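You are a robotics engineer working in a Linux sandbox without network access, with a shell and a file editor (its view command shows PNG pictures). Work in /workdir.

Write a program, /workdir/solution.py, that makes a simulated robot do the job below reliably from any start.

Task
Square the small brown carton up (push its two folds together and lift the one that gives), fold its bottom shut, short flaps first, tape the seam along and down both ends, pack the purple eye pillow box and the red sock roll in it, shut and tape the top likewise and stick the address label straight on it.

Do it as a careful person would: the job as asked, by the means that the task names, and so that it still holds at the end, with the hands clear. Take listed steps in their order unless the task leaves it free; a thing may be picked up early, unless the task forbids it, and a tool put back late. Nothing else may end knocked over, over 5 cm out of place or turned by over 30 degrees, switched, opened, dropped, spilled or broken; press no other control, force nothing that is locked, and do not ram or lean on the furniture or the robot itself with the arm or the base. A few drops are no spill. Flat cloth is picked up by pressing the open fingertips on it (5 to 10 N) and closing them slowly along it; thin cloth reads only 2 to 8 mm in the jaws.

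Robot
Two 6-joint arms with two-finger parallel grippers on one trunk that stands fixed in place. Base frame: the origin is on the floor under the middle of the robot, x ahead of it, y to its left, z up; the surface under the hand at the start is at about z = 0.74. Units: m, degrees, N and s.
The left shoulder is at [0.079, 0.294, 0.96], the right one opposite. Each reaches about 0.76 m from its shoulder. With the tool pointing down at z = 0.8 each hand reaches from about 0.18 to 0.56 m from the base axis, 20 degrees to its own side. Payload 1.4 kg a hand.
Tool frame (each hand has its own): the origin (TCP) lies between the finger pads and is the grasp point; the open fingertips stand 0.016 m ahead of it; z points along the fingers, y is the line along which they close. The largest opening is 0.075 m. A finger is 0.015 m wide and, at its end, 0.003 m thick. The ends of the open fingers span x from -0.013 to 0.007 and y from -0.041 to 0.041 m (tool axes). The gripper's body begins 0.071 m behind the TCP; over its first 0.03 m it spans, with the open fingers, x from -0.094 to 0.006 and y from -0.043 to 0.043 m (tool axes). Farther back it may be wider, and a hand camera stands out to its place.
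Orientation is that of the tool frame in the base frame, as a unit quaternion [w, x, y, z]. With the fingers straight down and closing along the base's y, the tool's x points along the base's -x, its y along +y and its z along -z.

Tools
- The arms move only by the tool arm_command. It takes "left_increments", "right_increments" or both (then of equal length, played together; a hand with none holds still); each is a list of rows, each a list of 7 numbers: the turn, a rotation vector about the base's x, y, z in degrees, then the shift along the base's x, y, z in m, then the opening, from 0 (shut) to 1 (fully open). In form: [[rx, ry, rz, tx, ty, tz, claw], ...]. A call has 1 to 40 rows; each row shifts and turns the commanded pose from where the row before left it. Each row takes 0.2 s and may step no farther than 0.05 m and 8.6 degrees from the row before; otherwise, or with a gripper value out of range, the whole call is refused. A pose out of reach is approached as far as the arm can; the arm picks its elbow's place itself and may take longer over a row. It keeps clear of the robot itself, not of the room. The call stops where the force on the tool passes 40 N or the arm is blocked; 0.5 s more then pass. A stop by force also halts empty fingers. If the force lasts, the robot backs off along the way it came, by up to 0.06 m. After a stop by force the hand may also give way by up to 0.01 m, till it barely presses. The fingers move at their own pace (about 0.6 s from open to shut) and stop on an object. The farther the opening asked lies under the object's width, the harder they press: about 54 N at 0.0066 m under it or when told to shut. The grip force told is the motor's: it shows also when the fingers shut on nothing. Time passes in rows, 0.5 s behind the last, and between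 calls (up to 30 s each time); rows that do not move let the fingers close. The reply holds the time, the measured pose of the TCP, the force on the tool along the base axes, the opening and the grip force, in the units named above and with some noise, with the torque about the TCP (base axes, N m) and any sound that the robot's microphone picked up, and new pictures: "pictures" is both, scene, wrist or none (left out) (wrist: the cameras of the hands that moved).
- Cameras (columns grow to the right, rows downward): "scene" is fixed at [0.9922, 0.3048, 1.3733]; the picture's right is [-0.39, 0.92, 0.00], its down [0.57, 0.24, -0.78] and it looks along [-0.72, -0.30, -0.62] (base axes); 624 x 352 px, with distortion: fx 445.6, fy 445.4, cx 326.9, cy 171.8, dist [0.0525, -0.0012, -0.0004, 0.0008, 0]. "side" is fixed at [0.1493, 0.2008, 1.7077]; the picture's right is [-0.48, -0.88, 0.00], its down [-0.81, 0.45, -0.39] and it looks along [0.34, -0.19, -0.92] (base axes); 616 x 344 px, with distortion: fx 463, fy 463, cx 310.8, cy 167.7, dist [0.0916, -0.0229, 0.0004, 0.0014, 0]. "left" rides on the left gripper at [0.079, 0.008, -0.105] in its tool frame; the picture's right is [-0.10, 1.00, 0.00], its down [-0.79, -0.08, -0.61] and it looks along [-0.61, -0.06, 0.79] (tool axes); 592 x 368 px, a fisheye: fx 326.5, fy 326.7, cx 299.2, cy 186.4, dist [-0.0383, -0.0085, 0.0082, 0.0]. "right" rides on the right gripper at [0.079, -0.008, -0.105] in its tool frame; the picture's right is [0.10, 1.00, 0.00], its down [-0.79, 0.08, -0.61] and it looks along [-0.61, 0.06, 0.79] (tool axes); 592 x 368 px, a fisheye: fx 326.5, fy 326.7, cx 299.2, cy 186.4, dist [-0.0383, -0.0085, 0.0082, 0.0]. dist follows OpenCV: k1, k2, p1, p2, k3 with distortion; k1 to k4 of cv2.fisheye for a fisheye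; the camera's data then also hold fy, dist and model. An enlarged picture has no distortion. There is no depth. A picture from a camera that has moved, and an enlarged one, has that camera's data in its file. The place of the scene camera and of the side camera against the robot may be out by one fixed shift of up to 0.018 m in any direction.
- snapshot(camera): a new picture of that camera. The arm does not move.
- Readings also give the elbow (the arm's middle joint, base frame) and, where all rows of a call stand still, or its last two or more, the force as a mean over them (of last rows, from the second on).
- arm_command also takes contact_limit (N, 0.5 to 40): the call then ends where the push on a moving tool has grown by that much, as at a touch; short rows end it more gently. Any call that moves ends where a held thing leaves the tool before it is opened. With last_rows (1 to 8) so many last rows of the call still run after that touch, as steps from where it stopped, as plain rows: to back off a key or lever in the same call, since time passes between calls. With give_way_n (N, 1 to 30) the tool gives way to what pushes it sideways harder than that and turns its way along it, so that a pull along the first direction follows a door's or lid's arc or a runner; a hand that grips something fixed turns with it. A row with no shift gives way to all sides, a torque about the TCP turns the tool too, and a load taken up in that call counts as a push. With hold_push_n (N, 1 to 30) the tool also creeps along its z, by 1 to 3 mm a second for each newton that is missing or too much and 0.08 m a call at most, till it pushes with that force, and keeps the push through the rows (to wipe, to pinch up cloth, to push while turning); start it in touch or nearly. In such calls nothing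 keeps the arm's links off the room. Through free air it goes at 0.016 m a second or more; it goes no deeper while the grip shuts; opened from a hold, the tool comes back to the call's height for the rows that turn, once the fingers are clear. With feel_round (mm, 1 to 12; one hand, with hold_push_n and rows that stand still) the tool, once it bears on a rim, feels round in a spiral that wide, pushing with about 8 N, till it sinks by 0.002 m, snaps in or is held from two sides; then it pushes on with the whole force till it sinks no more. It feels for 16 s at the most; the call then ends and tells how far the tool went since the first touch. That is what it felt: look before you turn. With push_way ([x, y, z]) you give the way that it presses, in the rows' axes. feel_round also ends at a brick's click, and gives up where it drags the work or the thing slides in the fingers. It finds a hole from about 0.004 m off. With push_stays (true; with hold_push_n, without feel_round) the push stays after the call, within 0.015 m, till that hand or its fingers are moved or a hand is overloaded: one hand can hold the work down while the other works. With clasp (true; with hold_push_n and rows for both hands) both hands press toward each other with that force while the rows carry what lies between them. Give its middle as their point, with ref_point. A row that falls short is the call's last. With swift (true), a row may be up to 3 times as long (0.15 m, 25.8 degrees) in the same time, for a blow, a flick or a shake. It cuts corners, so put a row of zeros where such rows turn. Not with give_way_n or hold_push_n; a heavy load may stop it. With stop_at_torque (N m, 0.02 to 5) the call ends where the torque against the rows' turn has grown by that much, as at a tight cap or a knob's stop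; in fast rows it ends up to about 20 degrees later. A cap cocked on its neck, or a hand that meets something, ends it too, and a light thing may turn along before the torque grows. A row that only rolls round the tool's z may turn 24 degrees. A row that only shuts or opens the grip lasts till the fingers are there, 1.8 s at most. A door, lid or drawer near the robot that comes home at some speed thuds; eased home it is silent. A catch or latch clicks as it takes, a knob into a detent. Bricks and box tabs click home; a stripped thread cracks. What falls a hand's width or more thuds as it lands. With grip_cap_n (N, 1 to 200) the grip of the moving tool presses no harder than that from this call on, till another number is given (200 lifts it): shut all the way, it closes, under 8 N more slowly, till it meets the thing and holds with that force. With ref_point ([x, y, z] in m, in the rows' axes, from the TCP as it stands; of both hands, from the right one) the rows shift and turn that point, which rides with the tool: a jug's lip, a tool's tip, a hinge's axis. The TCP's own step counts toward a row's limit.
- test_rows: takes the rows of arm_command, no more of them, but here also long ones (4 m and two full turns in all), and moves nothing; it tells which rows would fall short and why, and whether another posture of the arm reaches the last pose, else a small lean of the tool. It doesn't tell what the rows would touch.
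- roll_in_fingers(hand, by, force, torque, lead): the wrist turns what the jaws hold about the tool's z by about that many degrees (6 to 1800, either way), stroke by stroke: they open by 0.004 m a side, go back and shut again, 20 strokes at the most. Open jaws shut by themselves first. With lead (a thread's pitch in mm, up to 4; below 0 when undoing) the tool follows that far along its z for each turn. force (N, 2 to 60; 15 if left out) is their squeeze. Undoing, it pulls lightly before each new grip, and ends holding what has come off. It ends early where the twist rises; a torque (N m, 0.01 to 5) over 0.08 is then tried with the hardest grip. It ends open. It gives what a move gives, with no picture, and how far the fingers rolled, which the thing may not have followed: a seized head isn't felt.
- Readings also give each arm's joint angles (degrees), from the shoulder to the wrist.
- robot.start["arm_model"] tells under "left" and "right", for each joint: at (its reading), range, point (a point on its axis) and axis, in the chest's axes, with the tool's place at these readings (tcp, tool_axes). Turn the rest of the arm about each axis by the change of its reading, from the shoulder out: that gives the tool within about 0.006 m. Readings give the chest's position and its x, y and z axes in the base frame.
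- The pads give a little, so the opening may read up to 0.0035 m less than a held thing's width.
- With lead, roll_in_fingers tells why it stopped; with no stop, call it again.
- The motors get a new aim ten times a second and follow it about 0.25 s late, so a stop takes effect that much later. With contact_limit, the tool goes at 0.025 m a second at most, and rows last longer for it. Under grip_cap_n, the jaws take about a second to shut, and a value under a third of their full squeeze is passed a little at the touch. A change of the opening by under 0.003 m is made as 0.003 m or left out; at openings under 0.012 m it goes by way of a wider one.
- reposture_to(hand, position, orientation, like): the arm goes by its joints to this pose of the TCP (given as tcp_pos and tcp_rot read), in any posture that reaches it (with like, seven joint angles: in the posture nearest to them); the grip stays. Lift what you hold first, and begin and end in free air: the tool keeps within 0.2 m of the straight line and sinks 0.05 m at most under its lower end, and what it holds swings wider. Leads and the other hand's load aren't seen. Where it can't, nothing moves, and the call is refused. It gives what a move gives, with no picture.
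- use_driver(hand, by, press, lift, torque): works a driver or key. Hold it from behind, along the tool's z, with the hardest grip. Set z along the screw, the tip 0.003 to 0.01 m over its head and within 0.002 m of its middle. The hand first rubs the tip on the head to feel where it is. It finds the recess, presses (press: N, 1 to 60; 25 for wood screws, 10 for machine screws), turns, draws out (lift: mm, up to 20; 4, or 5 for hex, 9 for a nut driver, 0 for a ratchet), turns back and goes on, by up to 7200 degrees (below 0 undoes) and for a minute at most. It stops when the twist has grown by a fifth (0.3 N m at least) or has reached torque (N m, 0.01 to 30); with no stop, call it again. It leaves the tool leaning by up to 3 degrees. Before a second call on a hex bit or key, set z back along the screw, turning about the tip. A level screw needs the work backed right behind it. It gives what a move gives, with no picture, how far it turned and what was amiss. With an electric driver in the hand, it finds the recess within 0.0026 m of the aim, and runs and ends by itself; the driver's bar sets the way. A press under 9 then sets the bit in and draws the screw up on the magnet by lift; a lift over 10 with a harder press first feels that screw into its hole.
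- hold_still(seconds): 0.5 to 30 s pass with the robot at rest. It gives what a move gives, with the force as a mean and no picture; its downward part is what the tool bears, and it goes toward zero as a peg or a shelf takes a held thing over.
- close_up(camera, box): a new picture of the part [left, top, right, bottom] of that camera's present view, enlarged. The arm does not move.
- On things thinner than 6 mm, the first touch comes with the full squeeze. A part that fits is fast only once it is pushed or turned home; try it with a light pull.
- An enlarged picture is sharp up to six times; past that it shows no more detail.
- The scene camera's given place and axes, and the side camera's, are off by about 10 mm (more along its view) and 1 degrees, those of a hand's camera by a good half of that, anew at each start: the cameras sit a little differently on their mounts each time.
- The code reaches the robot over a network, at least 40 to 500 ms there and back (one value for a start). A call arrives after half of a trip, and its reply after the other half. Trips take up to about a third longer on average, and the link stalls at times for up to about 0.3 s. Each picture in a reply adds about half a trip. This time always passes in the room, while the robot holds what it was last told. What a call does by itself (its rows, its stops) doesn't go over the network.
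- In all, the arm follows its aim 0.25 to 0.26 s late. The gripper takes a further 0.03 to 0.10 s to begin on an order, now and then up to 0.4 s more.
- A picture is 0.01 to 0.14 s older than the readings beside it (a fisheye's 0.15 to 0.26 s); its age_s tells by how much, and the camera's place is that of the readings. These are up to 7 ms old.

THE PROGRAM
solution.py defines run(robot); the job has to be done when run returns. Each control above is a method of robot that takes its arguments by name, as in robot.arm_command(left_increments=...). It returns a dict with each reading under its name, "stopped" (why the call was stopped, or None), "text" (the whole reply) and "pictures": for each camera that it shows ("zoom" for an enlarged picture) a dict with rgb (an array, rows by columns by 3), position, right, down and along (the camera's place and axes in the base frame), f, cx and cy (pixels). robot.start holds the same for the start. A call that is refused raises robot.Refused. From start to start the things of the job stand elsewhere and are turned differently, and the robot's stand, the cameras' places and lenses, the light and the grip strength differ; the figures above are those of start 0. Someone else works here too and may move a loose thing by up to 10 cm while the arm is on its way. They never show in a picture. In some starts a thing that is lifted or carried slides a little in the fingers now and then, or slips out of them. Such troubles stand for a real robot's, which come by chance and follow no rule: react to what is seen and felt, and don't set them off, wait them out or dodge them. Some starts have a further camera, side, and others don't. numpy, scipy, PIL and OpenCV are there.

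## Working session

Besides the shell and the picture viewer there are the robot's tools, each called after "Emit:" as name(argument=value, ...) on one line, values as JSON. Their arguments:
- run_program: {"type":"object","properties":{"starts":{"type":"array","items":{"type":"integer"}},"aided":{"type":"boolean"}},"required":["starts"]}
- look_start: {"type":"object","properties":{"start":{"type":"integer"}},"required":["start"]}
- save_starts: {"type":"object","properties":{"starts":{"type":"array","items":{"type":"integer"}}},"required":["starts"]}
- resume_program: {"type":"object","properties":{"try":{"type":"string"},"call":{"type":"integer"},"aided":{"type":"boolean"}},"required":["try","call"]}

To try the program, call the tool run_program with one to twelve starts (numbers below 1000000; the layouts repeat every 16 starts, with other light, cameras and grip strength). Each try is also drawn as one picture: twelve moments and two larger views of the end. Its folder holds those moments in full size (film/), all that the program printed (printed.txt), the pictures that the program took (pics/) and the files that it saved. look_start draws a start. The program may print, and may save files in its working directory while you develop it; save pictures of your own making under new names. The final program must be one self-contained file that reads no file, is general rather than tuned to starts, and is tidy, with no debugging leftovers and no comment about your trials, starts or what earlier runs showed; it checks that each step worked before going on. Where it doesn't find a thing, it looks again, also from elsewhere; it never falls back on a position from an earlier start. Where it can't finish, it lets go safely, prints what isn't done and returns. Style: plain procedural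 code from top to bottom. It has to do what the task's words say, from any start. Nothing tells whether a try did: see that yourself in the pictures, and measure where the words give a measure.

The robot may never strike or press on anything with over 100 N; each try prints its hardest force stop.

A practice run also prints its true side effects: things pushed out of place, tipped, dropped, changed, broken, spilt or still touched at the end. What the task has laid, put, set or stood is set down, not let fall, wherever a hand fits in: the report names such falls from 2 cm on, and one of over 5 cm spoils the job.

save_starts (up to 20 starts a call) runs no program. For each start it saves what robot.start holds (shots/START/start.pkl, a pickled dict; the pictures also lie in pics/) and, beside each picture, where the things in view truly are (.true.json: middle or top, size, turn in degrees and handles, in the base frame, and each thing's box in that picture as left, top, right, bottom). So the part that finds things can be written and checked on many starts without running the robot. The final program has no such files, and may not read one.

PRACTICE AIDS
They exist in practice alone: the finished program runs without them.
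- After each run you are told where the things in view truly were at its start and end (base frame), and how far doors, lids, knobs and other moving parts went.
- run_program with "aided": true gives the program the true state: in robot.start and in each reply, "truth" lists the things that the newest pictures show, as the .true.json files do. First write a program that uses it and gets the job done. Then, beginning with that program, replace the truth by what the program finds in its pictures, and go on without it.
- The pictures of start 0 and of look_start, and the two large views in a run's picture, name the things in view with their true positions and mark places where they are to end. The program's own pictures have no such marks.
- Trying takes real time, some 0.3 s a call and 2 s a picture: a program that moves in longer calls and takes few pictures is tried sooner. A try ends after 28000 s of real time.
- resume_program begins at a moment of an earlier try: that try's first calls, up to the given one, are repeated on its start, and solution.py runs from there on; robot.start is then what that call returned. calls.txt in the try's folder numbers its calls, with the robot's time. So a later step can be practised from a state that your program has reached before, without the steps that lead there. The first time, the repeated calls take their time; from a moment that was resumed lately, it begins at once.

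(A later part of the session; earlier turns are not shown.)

Emit:
run_program(starts=[49,51,53,56,57,58,59,63], aided=true)

```text
start 49: the program ran to its end; ended at 813 s after 538 calls; force stops 0; side effects: none; picture: runs/094_start49/film.png
truly, at the start (base frame, m): purple eye pillow box middle [0.428, 0.217, 0.758], turned 174.0 degrees; small brown carton inside top [0.434, 0.002, 0.818], turned -100.0 degrees; red sock roll middle [0.425, -0.303, 0.76], turned -84.0 degrees; address label middle [0.576, 0.331, 0.815], turned -94.0 degrees; small brown carton left bottom flap middle [0.401, 0.043, 0.748], turned to 0.0 degrees (shut 90.0, open 0.0); small brown carton back bottom flap middle [0.364, -0.138, 0.751], turned to 0.0 degrees (shut 90.0, open 0.0); small brown carton front bottom flap middle [0.391, 0.01, 0.742], turned to 0.0 degrees (shut 90.0, open 0.0); small brown carton right bottom flap middle [0.362, -0.173, 0.744], turned to -0.0 degrees (shut 90.0, open 0.0); small brown carton left wall middle [0.484, 0.028, 0.748], turned to 2.0 degrees (shut 90.0, open 0.0); small brown carton back wall middle [0.452, -0.154, 0.751], turned to 178.0 degrees (shut 90.0, open 0.0); small brown carton left top flap middle [0.568, 0.013, 0.748], turned to 0.0 degrees (shut 90.0, open 0.0); label feeder middle [0.602, 0.329, 0.777], turned -94.0 degrees; small brown carton back top flap middle [0.539, -0.169, 0.751], turned to 0.0 degrees (shut 90.0, open 0.0); small brown carton right top flap middle [0.529, -0.203, 0.744], turned to -0.0 degrees (shut 90.0, open 0.0); small brown carton front top flap middle [0.566, -0.022, 0.742], turned to 0.0 degrees (shut 90.0, open 0.0)
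truly, at the end (base frame, m): small brown carton middle [0.331, -0.247, 0.865], turned -39.0 degrees; purple eye pillow box middle [0.375, 0.318, 0.758], turned 174.0 degrees; small brown carton inside top [0.379, -0.187, 0.91], turned -39.0 degrees; red sock roll middle [0.431, -0.339, 0.76], turned -80.0 degrees; address label middle [0.576, 0.331, 0.815], turned -94.0 degrees; small brown carton front bottom flap middle [0.349, -0.224, 0.939], turned to 52.8 degrees (shut 90.0, open 0.0); small brown carton right bottom flap middle [0.439, -0.235, 0.914], turned to 87.6 degrees (shut 90.0, open 0.0); small brown carton left bottom flap middle [0.323, -0.144, 0.913], turned to 88.8 degrees (shut 90.0, open 0.0); small brown carton front top flap middle [0.336, -0.239, 0.777], turned to 12.6 degrees (shut 90.0, open 0.0); small brown carton right wall middle [0.468, -0.26, 0.866], turned to 87.4 degrees (shut 90.0, open 0.0); small brown carton left wall middle [0.295, -0.118, 0.866], turned to 87.4 degrees (shut 90.0, open 0.0); small brown carton back bottom flap middle [0.432, -0.133, 0.955], turned to 1.3 degrees (shut 90.0, open 0.0); small brown carton right top flap middle [0.468, -0.259, 0.781], turned to 0.6 degrees (shut 90.0, open 0.0); small brown carton back wall middle [0.433, -0.132, 0.866], turned to 92.6 degrees (shut 90.0, open 0.0); small brown carton left top flap middle [0.296, -0.118, 0.781], turned to 1.4 degrees (shut 90.0, open 0.0); small brown carton back top flap middle [0.433, -0.131, 0.778], turned to 0.3 degrees (shut 90.0, open 0.0)
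truly, parts that move: small brown carton left bottom flap turns from 90 (shut) to 0 (open) degrees: 0 at the start, 0 to 150.8 on the way, 88.8 at the end; small brown carton back bottom flap turns from 90 (shut) to 0 (open) degrees: 0 at the start, -2.3 to 13 on the way, 1.3 at the end; small brown carton front bottom flap turns from 90 (shut) to 0 (open) degrees: 0 at the start, -0.8 to 90.4 on the way, 52.8 at the end; small brown carton right bottom flap turns from 90 (shut) to 0 (open) degrees: -0 at the start, -0 to 147.3 on the way, 87.6 at the end; small brown carton left wall turns from 90 (shut) to 0 (open) degrees: 2 at the start, 2 to 135 on the way, 87.4 at the end; small brown carton back wall turns from 90 (shut) to 0 (open) degrees: 178 at the start, 45 to 178 on the way, 92.6 at the end; small brown carton left top flap turns from 90 (shut) to 0 (open) degrees: 0 at the start, 0 to 4.9 on the way, 1.4 at the end; small brown carton back top flap turns from 90 (shut) to 0 (open) degrees: 0 at the start, -4.1 to 1.8 on the way, 0.3 at the end

start 51: the program ran to its end; ended at 661 s after 379 calls; force stops 0; side effects: none; picture: runs/094_start51/film.png
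truly, at the start (base frame, m): small brown carton middle [0.428, 0.137, 0.742], turned -114.0 degrees; purple eye pillow box middle [0.367, 0.347, 0.758], turned -47.0 degrees; small brown carton inside top [0.387, 0.155, 0.818], turned -114.0 degrees; red sock roll middle [0.464, -0.202, 0.76], turned -94.0 degrees; address label middle [0.542, 0.448, 0.815], turned -113.0 degrees; small brown carton back bottom flap middle [0.285, 0.036, 0.751], turned to 0.0 degrees (shut 90.0, open 0.0); small brown carton back wall middle [0.367, 0.0, 0.751], turned to 178.0 degrees (shut 90.0, open 0.0); small brown carton back top flap middle [0.448, -0.036, 0.751], turned to 0.0 degrees (shut 90.0, open 0.0); small brown carton left bottom flap middle [0.364, 0.203, 0.748], turned to 0.0 degrees (shut 90.0, open 0.0); label feeder middle [0.566, 0.438, 0.777], turned -113.0 degrees; small brown carton front bottom flap middle [0.346, 0.173, 0.742], turned to 0.0 degrees (shut 90.0, open 0.0); small brown carton left wall middle [0.442, 0.169, 0.748], turned to 2.0 degrees (shut 90.0, open 0.0); small brown carton front top flap middle [0.509, 0.101, 0.742], turned to 0.0 degrees (shut 90.0, open 0.0); small brown carton left top flap middle [0.519, 0.134, 0.748], turned to 0.0 degrees (shut 90.0, open 0.0)
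truly, at the end (base frame, m): small brown carton middle [0.386, -0.055, 0.895], turned 92.0 degrees; purple eye pillow box middle [0.37, 0.37, 0.758], turned -46.0 degrees; small brown carton inside top [0.341, -0.057, 0.819], turned 92.0 degrees; red sock roll middle [0.342, -0.327, 0.76], turned -101.0 degrees; address label middle [0.542, 0.448, 0.815], turned -113.0 degrees; small brown carton left wall middle [0.389, -0.166, 0.818], turned to 88.8 degrees (shut 90.0, open 0.0); small brown carton left bottom flap middle [0.342, -0.129, 0.819], turned to 90.6 degrees (shut 90.0, open 0.0); red tape gun middle [0.489, -0.374, 0.769], turned 4.0 degrees; small brown carton front bottom flap middle [0.317, -0.057, 0.929], turned to -61.5 degrees (shut 90.0, open 0.0); small brown carton left top flap middle [0.474, -0.162, 0.818], turned to 1.3 degrees (shut 90.0, open 0.0); label feeder middle [0.566, 0.438, 0.777], turned -113.0 degrees; small brown carton right wall middle [0.383, 0.058, 0.819], turned to 88.8 degrees (shut 90.0, open 0.0); small brown carton back bottom flap middle [0.302, -0.055, 0.761], turned to 30.2 degrees (shut 90.0, open 0.0); small brown carton front top flap middle [0.475, -0.053, 0.893], turned to 3.9 degrees (shut 90.0, open 0.0); small brown carton right bottom flap middle [0.335, 0.018, 0.818], turned to 87.1 degrees (shut 90.0, open 0.0); small brown carton right top flap middle [0.468, 0.06, 0.819], turned to 0.3 degrees (shut 90.0, open 0.0)
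truly, parts that move: small brown carton back bottom flap turns from 90 (shut) to 0 (open) degrees: 0 at the start, -2.4 to 61.5 on the way, 30.2 at the end; small brown carton back wall turns from 90 (shut) to 0 (open) degrees: 178 at the start, 45 to 178 on the way, 91.2 at the end; small brown carton back top flap turns from 90 (shut) to 0 (open) degrees: 0 at the start, 0 to 3.6 on the way, 0.9 at the end; small brown carton left bottom flap turns from 90 (shut) to 0 (open) degrees: 0 at the start, 0 to 156.5 on the way, 90.6 at the end; small brown carton front bottom flap turns from 90 (shut) to 0 (open) degrees: 0 at the start, -107 to 16.1 on the way, -61.5 at the end; small brown carton left wall turns from 90 (shut) to 0 (open) degrees: 2 at the start, 2 to 135 on the way, 88.8 at the end; small brown carton front top flap turns from 90 (shut) to 0 (open) degrees: 0 at the start, -0.1 to 16.3 on the way, 3.9 at the end; small brown carton left top flap turns from 90 (shut) to 0 (open) degrees: 0 at the start, 0 to 2.6 on the way, 1.3 at the end

start 53: the program ran to its end; ended at 600 s after 389 calls; force stops 1, the hardest at 42 N; side effects: none; picture: runs/094_start53/film.png
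truly, at the start (base frame, m): purple eye pillow box middle [0.43, 0.283, 0.758], turned -180.0 degrees; small brown carton inside top [0.442, 0.085, 0.818], turned -99.0 degrees; red sock roll middle [0.439, -0.249, 0.76], turned -108.0 degrees; address label middle [0.526, 0.343, 0.815], turned -80.0 degrees; small brown carton back bottom flap middle [0.375, -0.057, 0.751], turned to 0.0 degrees (shut 90.0, open 0.0); small brown carton right bottom flap middle [0.374, -0.092, 0.744], turned to -0.0 degrees (shut 90.0, open 0.0); small brown carton left bottom flap middle [0.407, 0.126, 0.748], turned to 0.0 degrees (shut 90.0, open 0.0); small brown carton front bottom flap middle [0.398, 0.091, 0.742], turned to 0.0 degrees (shut 90.0, open 0.0); small brown carton back wall middle [0.463, -0.07, 0.751], turned to 178.0 degrees (shut 90.0, open 0.0); small brown carton right wall middle [0.458, -0.105, 0.744], turned to 2.0 degrees (shut 90.0, open 0.0); small brown carton left wall middle [0.491, 0.112, 0.748], turned to 2.0 degrees (shut 90.0, open 0.0); label feeder middle [0.552, 0.348, 0.777], turned -80.0 degrees; small brown carton back top flap middle [0.551, -0.084, 0.751], turned to 0.0 degrees (shut 90.0, open 0.0); small brown carton left top flap middle [0.575, 0.099, 0.748], turned to 0.0 degrees (shut 90.0, open 0.0); small brown carton front top flap middle [0.574, 0.064, 0.742], turned to 0.0 degrees (shut 90.0, open 0.0)
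truly, at the end (base frame, m): small brown carton middle [0.502, -0.137, 0.866], turned 9.0 degrees; purple eye pillow box middle [0.391, 0.344, 0.758], turned 178.0 degrees; small brown carton inside top [0.49, -0.061, 0.911], turned 9.0 degrees; red sock roll middle [0.371, -0.359, 0.76], turned -150.0 degrees; address label middle [0.526, 0.343, 0.815], turned -80.0 degrees; small brown carton front bottom flap middle [0.503, -0.142, 0.955], turned to -8.6 degrees (shut 90.0, open 0.0); small brown carton left wall middle [0.381, -0.078, 0.866], turned to 88.3 degrees (shut 90.0, open 0.0); small brown carton left bottom flap middle [0.419, -0.073, 0.916], turned to 85.2 degrees (shut 90.0, open 0.0); label feeder middle [0.552, 0.348, 0.777], turned -80.0 degrees; small brown carton left top flap middle [0.382, -0.078, 0.781], turned to 1.4 degrees (shut 90.0, open 0.0); small brown carton front top flap middle [0.501, -0.133, 0.778], turned to 6.1 degrees (shut 90.0, open 0.0); red tape gun middle [0.618, -0.43, 0.769], turned 8.0 degrees
truly, parts that move: small brown carton back bottom flap turns from 90 (shut) to 0 (open) degrees: 0 at the start, -2.6 to 15.4 on the way, -0.4 at the end; small brown carton right bottom flap turns from 90 (shut) to 0 (open) degrees: -0 at the start, -0 to 150.6 on the way, 87.2 at the end; small brown carton left bottom flap turns from 90 (shut) to 0 (open) degrees: 0 at the start, 0 to 147 on the way, 85.2 at the end; small brown carton front bottom flap turns from 90 (shut) to 0 (open) degrees: 0 at the start, -22.1 to 10.2 on the way, -8.6 at the end; small brown carton back wall turns from 90 (shut) to 0 (open) degrees: 178 at the start, 45 to 178 on the way, 91.7 at the end; small brown carton right wall turns from 90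 (shut) to 0 (open) degrees: 2 at the start, 2 to 135 on the way, 88.3 at the end; small brown carton left wall turns from 90 (shut) to 0 (open) degrees: 2 at the start, 2 to 135 on the way, 88.3 at the end; small brown carton back top flap turns from 90 (shut) to 0 (open) degrees: 0 at the start, -1.8 to 17 on the way, 5.1 at the end

start 56: the program ran to its end; ended at 625 s after 359 calls; force stops 0; side effects: none; picture: runs/094_start56/film.png
truly, at the start (base frame, m): small brown carton middle [0.418, 0.062, 0.742], turned -82.0 degrees; purple eye pillow box middle [0.33, 0.273, 0.758], turned -22.0 degrees; small brown carton inside top [0.374, 0.056, 0.818], turned -82.0 degrees; red sock roll middle [0.334, -0.27, 0.76], turned 105.0 degrees; address label middle [0.482, 0.315, 0.815], turned -78.0 degrees; small brown carton back bottom flap middle [0.351, -0.099, 0.751], turned to 0.0 degrees (shut 90.0, open 0.0); small brown carton front bottom flap middle [0.33, 0.05, 0.742], turned to 0.0 degrees (shut 90.0, open 0.0); small brown carton left bottom flap middle [0.329, 0.085, 0.748], turned to 0.0 degrees (shut 90.0, open 0.0); small brown carton back wall middle [0.439, -0.086, 0.751], turned to 178.0 degrees (shut 90.0, open 0.0); small brown carton left wall middle [0.413, 0.097, 0.748], turned to 2.0 degrees (shut 90.0, open 0.0); label feeder middle [0.508, 0.321, 0.777], turned -78.0 degrees; small brown carton left top flap middle [0.497, 0.109, 0.748], turned to 0.0 degrees (shut 90.0, open 0.0); small brown carton back top flap middle [0.527, -0.073, 0.751], turned to 0.0 degrees (shut 90.0, open 0.0); small brown carton front top flap middle [0.506, 0.075, 0.742], turned to 0.0 degrees (shut 90.0, open 0.0)
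truly, at the end (base frame, m): small brown carton middle [0.434, -0.085, 0.895], turned 85.0 degrees; purple eye pillow box middle [0.305, 0.297, 0.758], turned 158.0 degrees; small brown carton inside top [0.39, -0.082, 0.819], turned 85.0 degrees; red sock roll middle [0.338, -0.338, 0.76], turned 107.0 degrees; address label middle [0.482, 0.315, 0.815], turned -78.0 degrees; red tape gun middle [0.429, -0.423, 0.769], turned 7.0 degrees; small brown carton left wall middle [0.426, -0.193, 0.818], turned to 87.4 degrees (shut 90.0, open 0.0); small brown carton left bottom flap middle [0.381, -0.152, 0.82], turned to 88.9 degrees (shut 90.0, open 0.0); small brown carton front bottom flap middle [0.364, -0.08, 0.928], turned to -59.5 degrees (shut 90.0, open 0.0); label feeder middle [0.508, 0.321, 0.777], turned -78.0 degrees; small brown carton left top flap middle [0.51, -0.199, 0.818], turned to 1.2 degrees (shut 90.0, open 0.0); small brown carton back bottom flap middle [0.349, -0.072, 0.756], turned to 22.1 degrees (shut 90.0, open 0.0); small brown carton front top flap middle [0.523, -0.092, 0.893], turned to 3.6 degrees (shut 90.0, open 0.0); small brown carton back wall middle [0.435, -0.079, 0.742], turned to 92.6 degrees (shut 90.0, open 0.0); small brown carton right bottom flap middle [0.392, -0.005, 0.817], turned to 88.1 degrees (shut 90.0, open 0.0); small brown carton right wall middle [0.443, 0.03, 0.818], turned to 87.4 degrees (shut 90.0, open 0.0)
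truly, parts that move: small brown carton back bottom flap turns from 90 (shut) to 0 (open) degrees: 0 at the start, -2.3 to 54.9 on the way, 22.1 at the end; small brown carton front bottom flap turns from 90 (shut) to 0 (open) degrees: 0 at the start, -104.6 to 15.1 on the way, -59.5 at the end; small brown carton left bottom flap turns from 90 (shut) to 0 (open) degrees: 0 at the start, 0 to 154 on the way, 88.9 at the end; small brown carton back wall turns from 90 (shut) to 0 (open) degrees: 178 at the start, 45 to 178 on the way, 92.6 at the end; small brown carton left wall turns from 90 (shut) to 0 (open) degrees: 2 at the start, 2 to 135 on the way, 87.4 at the end; small brown carton left top flap turns from 90 (shut) to 0 (open) degrees: 0 at the start, 0 to 5.7 on the way, 1.2 at the end; small brown carton back top flap turns from 90 (shut) to 0 (open) degrees: 0 at the start, -2.4 to 4.1 on the way, 1.2 at the end; small brown carton front top flap turns from 90 (shut) to 0 (open) degrees: 0 at the start, -0.3 to 16.4 on the way, 3.6 at the end

start 57: the program ran to its end; ended at 614 s after 382 calls; force stops 0; side effects: none; picture: runs/094_start57/film.png
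truly, at the start (base frame, m): purple eye pillow box middle [0.371, 0.389, 0.758], turned 14.0 degrees; small brown carton inside top [0.322, 0.178, 0.818], turned -90.0 degrees; red sock roll middle [0.389, -0.138, 0.76], turned -99.0 degrees; address label middle [0.502, 0.436, 0.815], turned -90.0 degrees; small brown carton back bottom flap middle [0.277, 0.028, 0.751], turned to 0.0 degrees (shut 90.0, open 0.0); small brown carton back wall middle [0.366, 0.028, 0.751], turned to 178.0 degrees (shut 90.0, open 0.0); small brown carton left bottom flap middle [0.281, 0.213, 0.748], turned to 0.0 degrees (shut 90.0, open 0.0); small brown carton front bottom flap middle [0.277, 0.178, 0.742], turned to 0.0 degrees (shut 90.0, open 0.0); small brown carton left wall middle [0.366, 0.213, 0.748], turned to 2.0 degrees (shut 90.0, open 0.0); small brown carton back top flap middle [0.454, 0.028, 0.751], turned to 0.0 degrees (shut 90.0, open 0.0); small brown carton left top flap middle [0.451, 0.213, 0.748], turned to 0.0 degrees (shut 90.0, open 0.0); small brown carton front top flap middle [0.455, 0.178, 0.742], turned to 0.0 degrees (shut 90.0, open 0.0); label feeder middle [0.528, 0.436, 0.777], turned -90.0 degrees; red tape gun middle [0.483, -0.312, 0.769], turned 26.0 degrees
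truly, at the end (base frame, m): small brown carton middle [0.423, -0.071, 0.895], turned 72.0 degrees; purple eye pillow box middle [0.371, 0.389, 0.758], turned 14.0 degrees; small brown carton inside top [0.38, -0.057, 0.819], turned 72.0 degrees; red sock roll middle [0.34, -0.335, 0.76], turned -102.0 degrees; address label middle [0.502, 0.436, 0.815], turned -90.0 degrees; small brown carton left wall middle [0.389, -0.175, 0.818], turned to 88.4 degrees (shut 90.0, open 0.0); small brown carton left bottom flap middle [0.357, -0.125, 0.82], turned to 90.7 degrees (shut 90.0, open 0.0); small brown carton left top flap middle [0.471, -0.2, 0.818], turned to 1.4 degrees (shut 90.0, open 0.0); red tape gun middle [0.494, -0.32, 0.769], turned 27.0 degrees; label feeder middle [0.528, 0.436, 0.777], turned -90.0 degrees; small brown carton front bottom flap middle [0.355, -0.049, 0.928], turned to -57.8 degrees (shut 90.0, open 0.0); small brown carton front top flap middle [0.507, -0.098, 0.891], turned to 6.3 degrees (shut 90.0, open 0.0); small brown carton back bottom flap middle [0.345, -0.041, 0.761], turned to 31.0 degrees (shut 90.0, open 0.0); small brown carton back wall middle [0.424, -0.067, 0.742], turned to 91.6 degrees (shut 90.0, open 0.0); small brown carton right bottom flap middle [0.401, 0.016, 0.818], turned to 90.3 degrees (shut 90.0, open 0.0); small brown carton right wall middle [0.457, 0.038, 0.819], turned to 88.4 degrees (shut 90.0, open 0.0)
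truly, parts that move: small brown carton back bottom flap turns from 90 (shut) to 0 (open) degrees: 0 at the start, -1.6 to 61.3 on the way, 31 at the end; small brown carton back wall turns from 90 (shut) to 0 (open) degrees: 178 at the start, 45 to 178 on the way, 91.6 at the end; small brown carton left bottom flap turns from 90 (shut) to 0 (open) degrees: 0 at the start, 0 to 157.4 on the way, 90.7 at the end; small brown carton front bottom flap turns from 90 (shut) to 0 (open) degrees: 0 at the start, -116.6 to 13.8 on the way, -57.8 at the end; small brown carton left wall turns from 90 (shut) to 0 (open) degrees: 2 at the start, 2 to 135 on the way, 88.4 at the end; small brown carton back top flap turns from 90 (shut) to 0 (open) degrees: 0 at the start, -0.6 to 4.5 on the way, 0.8 at the end; small brown carton left top flap turns from 90 (shut) to 0 (open) degrees: 0 at the start, 0 to 3.6 on the way, 1.4 at the end; small brown carton front top flap turns from 90 (shut) to 0 (open) degrees: 0 at the start, -1.2 to 18.1 on the way, 6.3 at the end

start 58: the program ran to its end; ended at 607 s after 341 calls; force stops 0; side effects: none; picture: runs/094_start58/film.png
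truly, at the start (base frame, m): small brown carton middle [0.404, 0.049, 0.742], turned -76.0 degrees; purple eye pillow box middle [0.333, 0.251, 0.758], turned 46.0 degrees; small brown carton inside top [0.361, 0.038, 0.818], turned -76.0 degrees; red sock roll middle [0.473, -0.276, 0.76], turned -69.0 degrees; address label middle [0.452, 0.282, 0.815], turned -86.0 degrees; small brown carton back bottom flap middle [0.353, -0.118, 0.751], turned to 0.0 degrees (shut 90.0, open 0.0); small brown carton front bottom flap middle [0.318, 0.028, 0.742], turned to 0.0 degrees (shut 90.0, open 0.0); label feeder middle [0.478, 0.284, 0.777], turned -86.0 degrees; small brown carton left bottom flap middle [0.313, 0.063, 0.748], turned to 0.0 degrees (shut 90.0, open 0.0); small brown carton left wall middle [0.396, 0.083, 0.748], turned to 2.0 degrees (shut 90.0, open 0.0); small brown carton right bottom flap middle [0.365, -0.151, 0.744], turned to -0.0 degrees (shut 90.0, open 0.0); small brown carton back wall middle [0.44, -0.097, 0.751], turned to 178.0 degrees (shut 90.0, open 0.0); small brown carton left top flap middle [0.478, 0.103, 0.748], turned to 0.0 degrees (shut 90.0, open 0.0); small brown carton right wall middle [0.448, -0.131, 0.744], turned to 2.0 degrees (shut 90.0, open 0.0); small brown carton front top flap middle [0.49, 0.07, 0.742], turned to 0.0 degrees (shut 90.0, open 0.0); small brown carton back top flap middle [0.526, -0.076, 0.751], turned to 0.0 degrees (shut 90.0, open 0.0)
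truly, at the end (base frame, m): small brown carton middle [0.494, -0.083, 0.866], turned 19.0 degrees; purple eye pillow box middle [0.316, 0.341, 0.758], turned 48.0 degrees; small brown carton inside top [0.47, -0.011, 0.911], turned 19.0 degrees; red sock roll middle [0.341, -0.347, 0.76], turned -71.0 degrees; address label middle [0.453, 0.282, 0.815], turned -86.0 degrees; label feeder middle [0.478, 0.284, 0.777], turned -86.0 degrees; red tape gun middle [0.528, -0.416, 0.769], turned 3.0 degrees; small brown carton left wall middle [0.364, -0.046, 0.866], turned to 90.1 degrees (shut 90.0, open 0.0); small brown carton front bottom flap middle [0.497, -0.092, 0.954], turned to -13.1 degrees (shut 90.0, open 0.0); small brown carton back bottom flap middle [0.445, 0.063, 0.955], turned to -1.1 degrees (shut 90.0, open 0.0); small brown carton left bottom flap middle [0.4, -0.034, 0.912], turned to 91.2 degrees (shut 90.0, open 0.0); small brown carton back wall middle [0.445, 0.062, 0.866], turned to 89.9 degrees (shut 90.0, open 0.0); small brown carton left top flap middle [0.364, -0.046, 0.781], turned to 1.4 degrees (shut 90.0, open 0.0); small brown carton back top flap middle [0.445, 0.062, 0.778], turned to 1.1 degrees (shut 90.0, open 0.0); small brown carton front top flap middle [0.493, -0.079, 0.778], turned to 6.5 degrees (shut 90.0, open 0.0)
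truly, parts that move: small brown carton back bottom flap turns from 90 (shut) to 0 (open) degrees: 0 at the start, -3.3 to 11.7 on the way, -1.1 at the end; small brown carton front bottom flap turns from 90 (shut) to 0 (open) degrees: 0 at the start, -25.5 to 12.8 on the way, -13.1 at the end; small brown carton left bottom flap turns from 90 (shut) to 0 (open) degrees: 0 at the start, 0 to 156.7 on the way, 91.2 at the end; small brown carton left wall turns from 90 (shut) to 0 (open) degrees: 2 at the start, 2 to 135 on the way, 90.1 at the end; small brown carton right bottom flap turns from 90 (shut) to 0 (open) degrees: -0 at the start, -0.6 to 151.6 on the way, 88.5 at the end; small brown carton back wall turns from 90 (shut) to 0 (open) degrees: 178 at the start, 45 to 178 on the way, 89.9 at the end; small brown carton left top flap turns from 90 (shut) to 0 (open) degrees: 0 at the start, 0 to 7 on the way, 1.4 at the end; small brown carton right wall turns from 90 (shut) to 0 (open) degrees: 2 at the start, 2 to 135 on the way, 90.1 at the end

start 59: the program ran to its end; ended at 663 s after 360 calls; force stops 0; side effects: none; picture: runs/094_start59/film.png
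truly, at the start (base frame, m): small brown carton middle [0.469, 0.031, 0.742], turned -94.0 degrees; purple eye pillow box middle [0.387, 0.293, 0.758], turned 25.0 degrees; small brown carton inside top [0.425, 0.034, 0.818], turned -94.0 degrees; red sock roll middle [0.403, -0.262, 0.76], turned -85.0 degrees; address label middle [0.517, 0.366, 0.815], turned -100.0 degrees; small brown carton back bottom flap middle [0.369, -0.112, 0.751], turned to 0.0 degrees (shut 90.0, open 0.0); small brown carton back wall middle [0.458, -0.118, 0.751], turned to 178.0 degrees (shut 90.0, open 0.0); small brown carton front bottom flap middle [0.38, 0.038, 0.742], turned to 0.0 degrees (shut 90.0, open 0.0); small brown carton left bottom flap middle [0.387, 0.072, 0.748], turned to 0.0 degrees (shut 90.0, open 0.0); small brown carton left wall middle [0.472, 0.066, 0.748], turned to 2.0 degrees (shut 90.0, open 0.0); small brown carton back top flap middle [0.546, -0.125, 0.751], turned to 0.0 degrees (shut 90.0, open 0.0); label feeder middle [0.543, 0.361, 0.777], turned -100.0 degrees; small brown carton front top flap middle [0.558, 0.024, 0.742], turned to 0.0 degrees (shut 90.0, open 0.0); small brown carton left top flap middle [0.556, 0.06, 0.748], turned to 0.0 degrees (shut 90.0, open 0.0)
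truly, at the end (base frame, m): small brown carton middle [0.402, -0.064, 0.895], turned 78.0 degrees; purple eye pillow box middle [0.364, 0.323, 0.758], turned 24.0 degrees; small brown carton inside top [0.358, -0.054, 0.819], turned 78.0 degrees; red sock roll middle [0.411, -0.32, 0.76], turned -81.0 degrees; address label middle [0.517, 0.366, 0.815], turned -100.0 degrees; small brown carton left wall middle [0.378, -0.173, 0.819], turned to 90.1 degrees (shut 90.0, open 0.0); small brown carton left bottom flap middle [0.34, -0.126, 0.818], turned to 88.5 degrees (shut 90.0, open 0.0); small brown carton left top flap middle [0.461, -0.19, 0.818], turned to 1.3 degrees (shut 90.0, open 0.0); small brown carton front bottom flap middle [0.335, -0.049, 0.93], turned to -63.1 degrees (shut 90.0, open 0.0); label feeder middle [0.543, 0.361, 0.777], turned -100.0 degrees; small brown carton front top flap middle [0.489, -0.082, 0.892], turned to 4.7 degrees (shut 90.0, open 0.0); small brown carton back bottom flap middle [0.322, -0.047, 0.764], turned to 34.8 degrees (shut 90.0, open 0.0); small brown carton right wall middle [0.425, 0.045, 0.818], turned to 90.1 degrees (shut 90.0, open 0.0); small brown carton back wall middle [0.402, -0.064, 0.742], turned to 89.9 degrees (shut 90.0, open 0.0); small brown carton right bottom flap middle [0.37, 0.018, 0.819], turned to 87.9 degrees (shut 90.0, open 0.0); red tape gun middle [0.616, -0.407, 0.769], turned -6.0 degrees
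truly, parts that move: small brown carton back bottom flap turns from 90 (shut) to 0 (open) degrees: 0 at the start, -1.8 to 73.4 on the way, 34.8 at the end; small brown carton back wall turns from 90 (shut) to 0 (open) degrees: 178 at the start, 45 to 178 on the way, 89.9 at the end; small brown carton front bottom flap turns from 90 (shut) to 0 (open) degrees: 0 at the start, -109.3 to 16 on the way, -63.1 at the end; small brown carton left bottom flap turns from 90 (shut) to 0 (open) degrees: 0 at the start, 0 to 153.6 on the way, 88.5 at the end; small brown carton left wall turns from 90 (shut) to 0 (open) degrees: 2 at the start, 2 to 135 on the way, 90.1 at the end; small brown carton back top flap turns from 90 (shut) to 0 (open) degrees: 0 at the start, -0.1 to 3.9 on the way, 1 at the end; small brown carton front top flap turns from 90 (shut) to 0 (open) degrees: 0 at the start, 0 to 17.5 on the way, 4.7 at the end; small brown carton left top flap turns from 90 (shut) to 0 (open) degrees: 0 at the start, 0 to 3.7 on the way, 1.3 at the end

start 63: the program ran to its end; ended at 713 s after 446 calls; force stops 0; side effects: none; picture: runs/094_start63/film.png
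truly, at the start (base frame, m): small brown carton middle [0.319, 0.038, 0.742], turned -80.0 degrees; purple eye pillow box middle [0.306, 0.277, 0.758], turned 47.0 degrees; small brown carton inside top [0.275, 0.03, 0.818], turned -80.0 degrees; red sock roll middle [0.427, -0.248, 0.76], turned -85.0 degrees; address label middle [0.463, 0.344, 0.815], turned -108.0 degrees; small brown carton back bottom flap middle [0.258, -0.126, 0.751], turned to 0.0 degrees (shut 90.0, open 0.0); small brown carton back wall middle [0.345, -0.11, 0.751], turned to 178.0 degrees (shut 90.0, open 0.0); small brown carton front bottom flap middle [0.231, 0.022, 0.742], turned to 0.0 degrees (shut 90.0, open 0.0); small brown carton left top flap middle [0.396, 0.088, 0.748], turned to 0.0 degrees (shut 90.0, open 0.0); small brown carton left wall middle [0.312, 0.072, 0.748], turned to 2.0 degrees (shut 90.0, open 0.0); small brown carton left bottom flap middle [0.229, 0.057, 0.748], turned to 0.0 degrees (shut 90.0, open 0.0); small brown carton back top flap middle [0.433, -0.094, 0.751], turned to 0.0 degrees (shut 90.0, open 0.0); small brown carton front top flap middle [0.406, 0.054, 0.742], turned to 0.0 degrees (shut 90.0, open 0.0); label feeder middle [0.488, 0.336, 0.777], turned -108.0 degrees; carton leaflet middle [0.662, -0.049, 0.873], turned -90.0 degrees
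truly, at the end (base frame, m): small brown carton middle [0.456, -0.111, 0.866], turned 10.0 degrees; purple eye pillow box middle [0.306, 0.277, 0.758], turned 47.0 degrees; small brown carton inside top [0.443, -0.035, 0.911], turned 10.0 degrees; red sock roll middle [0.565, -0.357, 0.76], turned -85.0 degrees; address label middle [0.463, 0.344, 0.815], turned -108.0 degrees; label feeder middle [0.488, 0.336, 0.777], turned -108.0 degrees; small brown carton front bottom flap middle [0.457, -0.117, 0.955], turned to -8.5 degrees (shut 90.0, open 0.0); red tape gun middle [0.503, -0.446, 0.781], turned 3.0 degrees; small brown carton left wall middle [0.335, -0.054, 0.866], turned to 88.4 degrees (shut 90.0, open 0.0); small brown carton left bottom flap middle [0.372, -0.049, 0.914], turned to 88.2 degrees (shut 90.0, open 0.0); small brown carton left top flap middle [0.335, -0.054, 0.781], turned to 1.2 degrees (shut 90.0, open 0.0); small brown carton front top flap middle [0.455, -0.107, 0.778], turned to 5.4 degrees (shut 90.0, open 0.0); small brown carton back bottom flap middle [0.434, 0.041, 0.955], turned to 0.2 degrees (shut 90.0, open 0.0); small brown carton back wall middle [0.433, 0.041, 0.866], turned to 91.6 degrees (shut 90.0, open 0.0); small brown carton right bottom flap middle [0.517, -0.021, 0.916], turned to 85.9 degrees (shut 90.0, open 0.0)
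truly, parts that move: small brown carton back bottom flap turns from 90 (shut) to 0 (open) degrees: 0 at the start, -5 to 11 on the way, 0.2 at the end; small brown carton back wall turns from 90 (shut) to 0 (open) degrees: 178 at the start, 45 to 178 on the way, 91.6 at the end; small brown carton front bottom flap turns from 90 (shut) to 0 (open) degrees: 0 at the start, -14.4 to 13.4 on the way, -8.5 at the end; small brown carton left top flap turns from 90 (shut) to 0 (open) degrees: 0 at the start, 0 to 3.6 on the way, 1.2 at the end; small brown carton left wall turns from 90 (shut) to 0 (open) degrees: 2 at the start, 2 to 135 on the way, 88.4 at the end; small brown carton left bottom flap turns from 90 (shut) to 0 (open) degrees: 0 at the start, 0 to 151.5 on the way, 88.2 at the end; small brown carton back top flap turns from 90 (shut) to 0 (open) degrees: 0 at the start, -0.2 to 11.1 on the way, 1.3 at the end; small brown carton front top flap turns from 90 (shut) to 0 (open) degrees: 0 at the start, -0.3 to 17.3 on the way, 5.4 at the end
```

```bash
cd /workdir
for s in 49 51 53 58; do echo "## $s"; sed -n '/^== stood/,/^== trouble1/p' runs/094_start$s/log.txt | cut -c1-140; done; grep -h "^== stood" runs/094_start*/log.txt | tr '\n' ';'
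```

```text
## 49
== stood t 309 real 209 call 186
6 see t 316 mid [ 0.414 -0.083  0.867] hd 43.8 sk 81.3 sh 0.74 [ 0 -3  0  3] | off [ 2 -2  0] 0.8 sk 83 [0 0 0 0]
  rated 0.86
  ! 207 342.1 stopped in row 1 (left hand): the held thing left the tool; the commanded pose is now the measured one
  ! 209 344.9 stopped in row 1 (left hand): the held thing left the tool; the commanded pose is now the measured one
7 see t 364 mid [ 0.41  -0.086  0.867] hd 46.1 sk 88.3 sh 0.77 [ 0 90  0 93] | off [-4 -2  0] 0.2 sk 87 [-1 94 -1 95]
  rated 1.07
  rated hold 0.48
  ! 259 419.6 stopped in row 1 (right hand): the held thing left the tool; the commanded pose is now the measured one
8 see t 441 mid [ 0.353 -0.1    0.867] hd 62.3 sk 98.9 sh 0.41 [ 0 90 33 90] | off [-1 29  0] 19.3 sk 91 [43 88 -2 87]
9 see t 447 mid [ 0.352 -0.122  0.867] hd 77.7 sk 88.4 sh 0.39 [36 90 -6 90] | off [-3  7  0] 3.9 sk 91 [43 88 -2 87]
10 see t 458 mid [ 0.354 -0.13   0.867] hd 83.4 sk 90.1 sh 0.68 [42 90  0 90] | off [-1 -2  0] 1.8 sk 91 [43 88 -2 87]
RETRY t 458 call 286 the long flaps do not stay over the short ones ['shut_end']
== trouble1 286
## 51
== stood t 352 real 259 call 194
7 see t 356 mid [ 0.419 -0.116  0.867] hd 41.6 sk 80.5 sh 0.70 [ 0 -3  0  0] | off [ 3 -2  0] 0.1 sk 82 [0 0 1 0]
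  rated 0.89
8 see t 407 mid [ 0.415 -0.115  0.867] hd 45.0 sk 86.1 sh 0.72 [ 0 99  0 99] | off [ 1 -2  0] 0.2 sk 87 [  0  99   0 100]
  rated 1.08
  rated hold 0.56
9 see t 485 mid [ 0.415 -0.115  0.867] hd 45.0 sk 86.1 sh 0.25 [44 90 44 90] | off [ 35 -62  48] 149.8 sk 89 [-62  91  30  87]
10 see t 489 mid [ 0.396 -0.058  0.867] hd 12.7 sk 83.3 sh 0.37 [93 90 93 90] | off [16 -5 48] 172.2 sk 89 [-62  91  30  87]
11 see t 496 mid [ 0.396 -0.058  0.867] hd 12.7 sk 83.3 sh 0.17 [93 90 93 90] | off [16 -5 48] 172.2 sk 89 [-62  91  30  87]
12 see t 504 mid [ 0.392 -0.052  0.867] hd 10.0 sk 82.7 sh 0.33 [-6 90 54 90] | off [12  1 48] 174.1 sk 89 [-62  91  30  87]
RETRY t 504 call 292 the carton does not lie as it should ['shut_end', 'fold_long', 'see_carton']
== trouble1 292
## 53
== stood t 314 real 214 call 181
7 see t 316 mid [ 0.467 -0.128  0.867] hd 41.8 sk 85.6 sh 0.66 [ 0  0 -3  0] | off [0 0 0] 0.1 sk 86 [0 0 1 0]
  rated 0.83
8 see t 355 mid [ 0.458 -0.125  0.867] hd 41.8 sk 83.2 sh 0.65 [ 0 87 -3 99] | off [-10   3   0] 1.1 sk 87 [ 0 91  1 93]
  rated 1.07
  rated hold 0.4
  ! 257 409.4 stopped in row 1 (right hand): the force on the tool passed its limit at 42 N (the readings are from after the stop); the comm
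RETRY t 409 call 257 a move was stopped in row 1 (right hand): the force on the tool passed its limit at 42 N (the readings are from ['shut_
== trouble1 257
## 58
== stood t 345 real 236 call 175
6 see t 348 mid [ 0.422 -0.1    0.867] hd 44.0 sk 77.5 sh 0.78 [ 0 -6  0 -6] | off [ 7 -8  0] 0.1 sk 86 [ 1  1  1 -1]
  rated 0.89
7 see t 398 mid [ 0.417 -0.094  0.867] hd 43.3 sk 88.1 sh 0.72 [ 0 93  0 93] | off [-1  0  0] 0.6 sk 87 [ 1 96  0 96]
  rated 1.07
  rated hold 0.56
  ! 238 443.2 stopped in row 1 (right hand): the arm was blocked; the commanded pose is now the measured one
RETRY t 443 call 238 a move was stopped in row 1 (right hand): the arm was blocked; the commanded pose is now the measured one ['shut_end', 
== trouble1 238
== stood t 309 real 209 call 186;== stood t 352 real 259 call 194;== stood t 314 real 214 call 181;== stood t 326 real 224 call 175;== stood t 311 real 243 call 186;== stood t 345 real 236 call 175;== stood t 337 real 234 call 180;== stood t 312 real 228 call 175;
```

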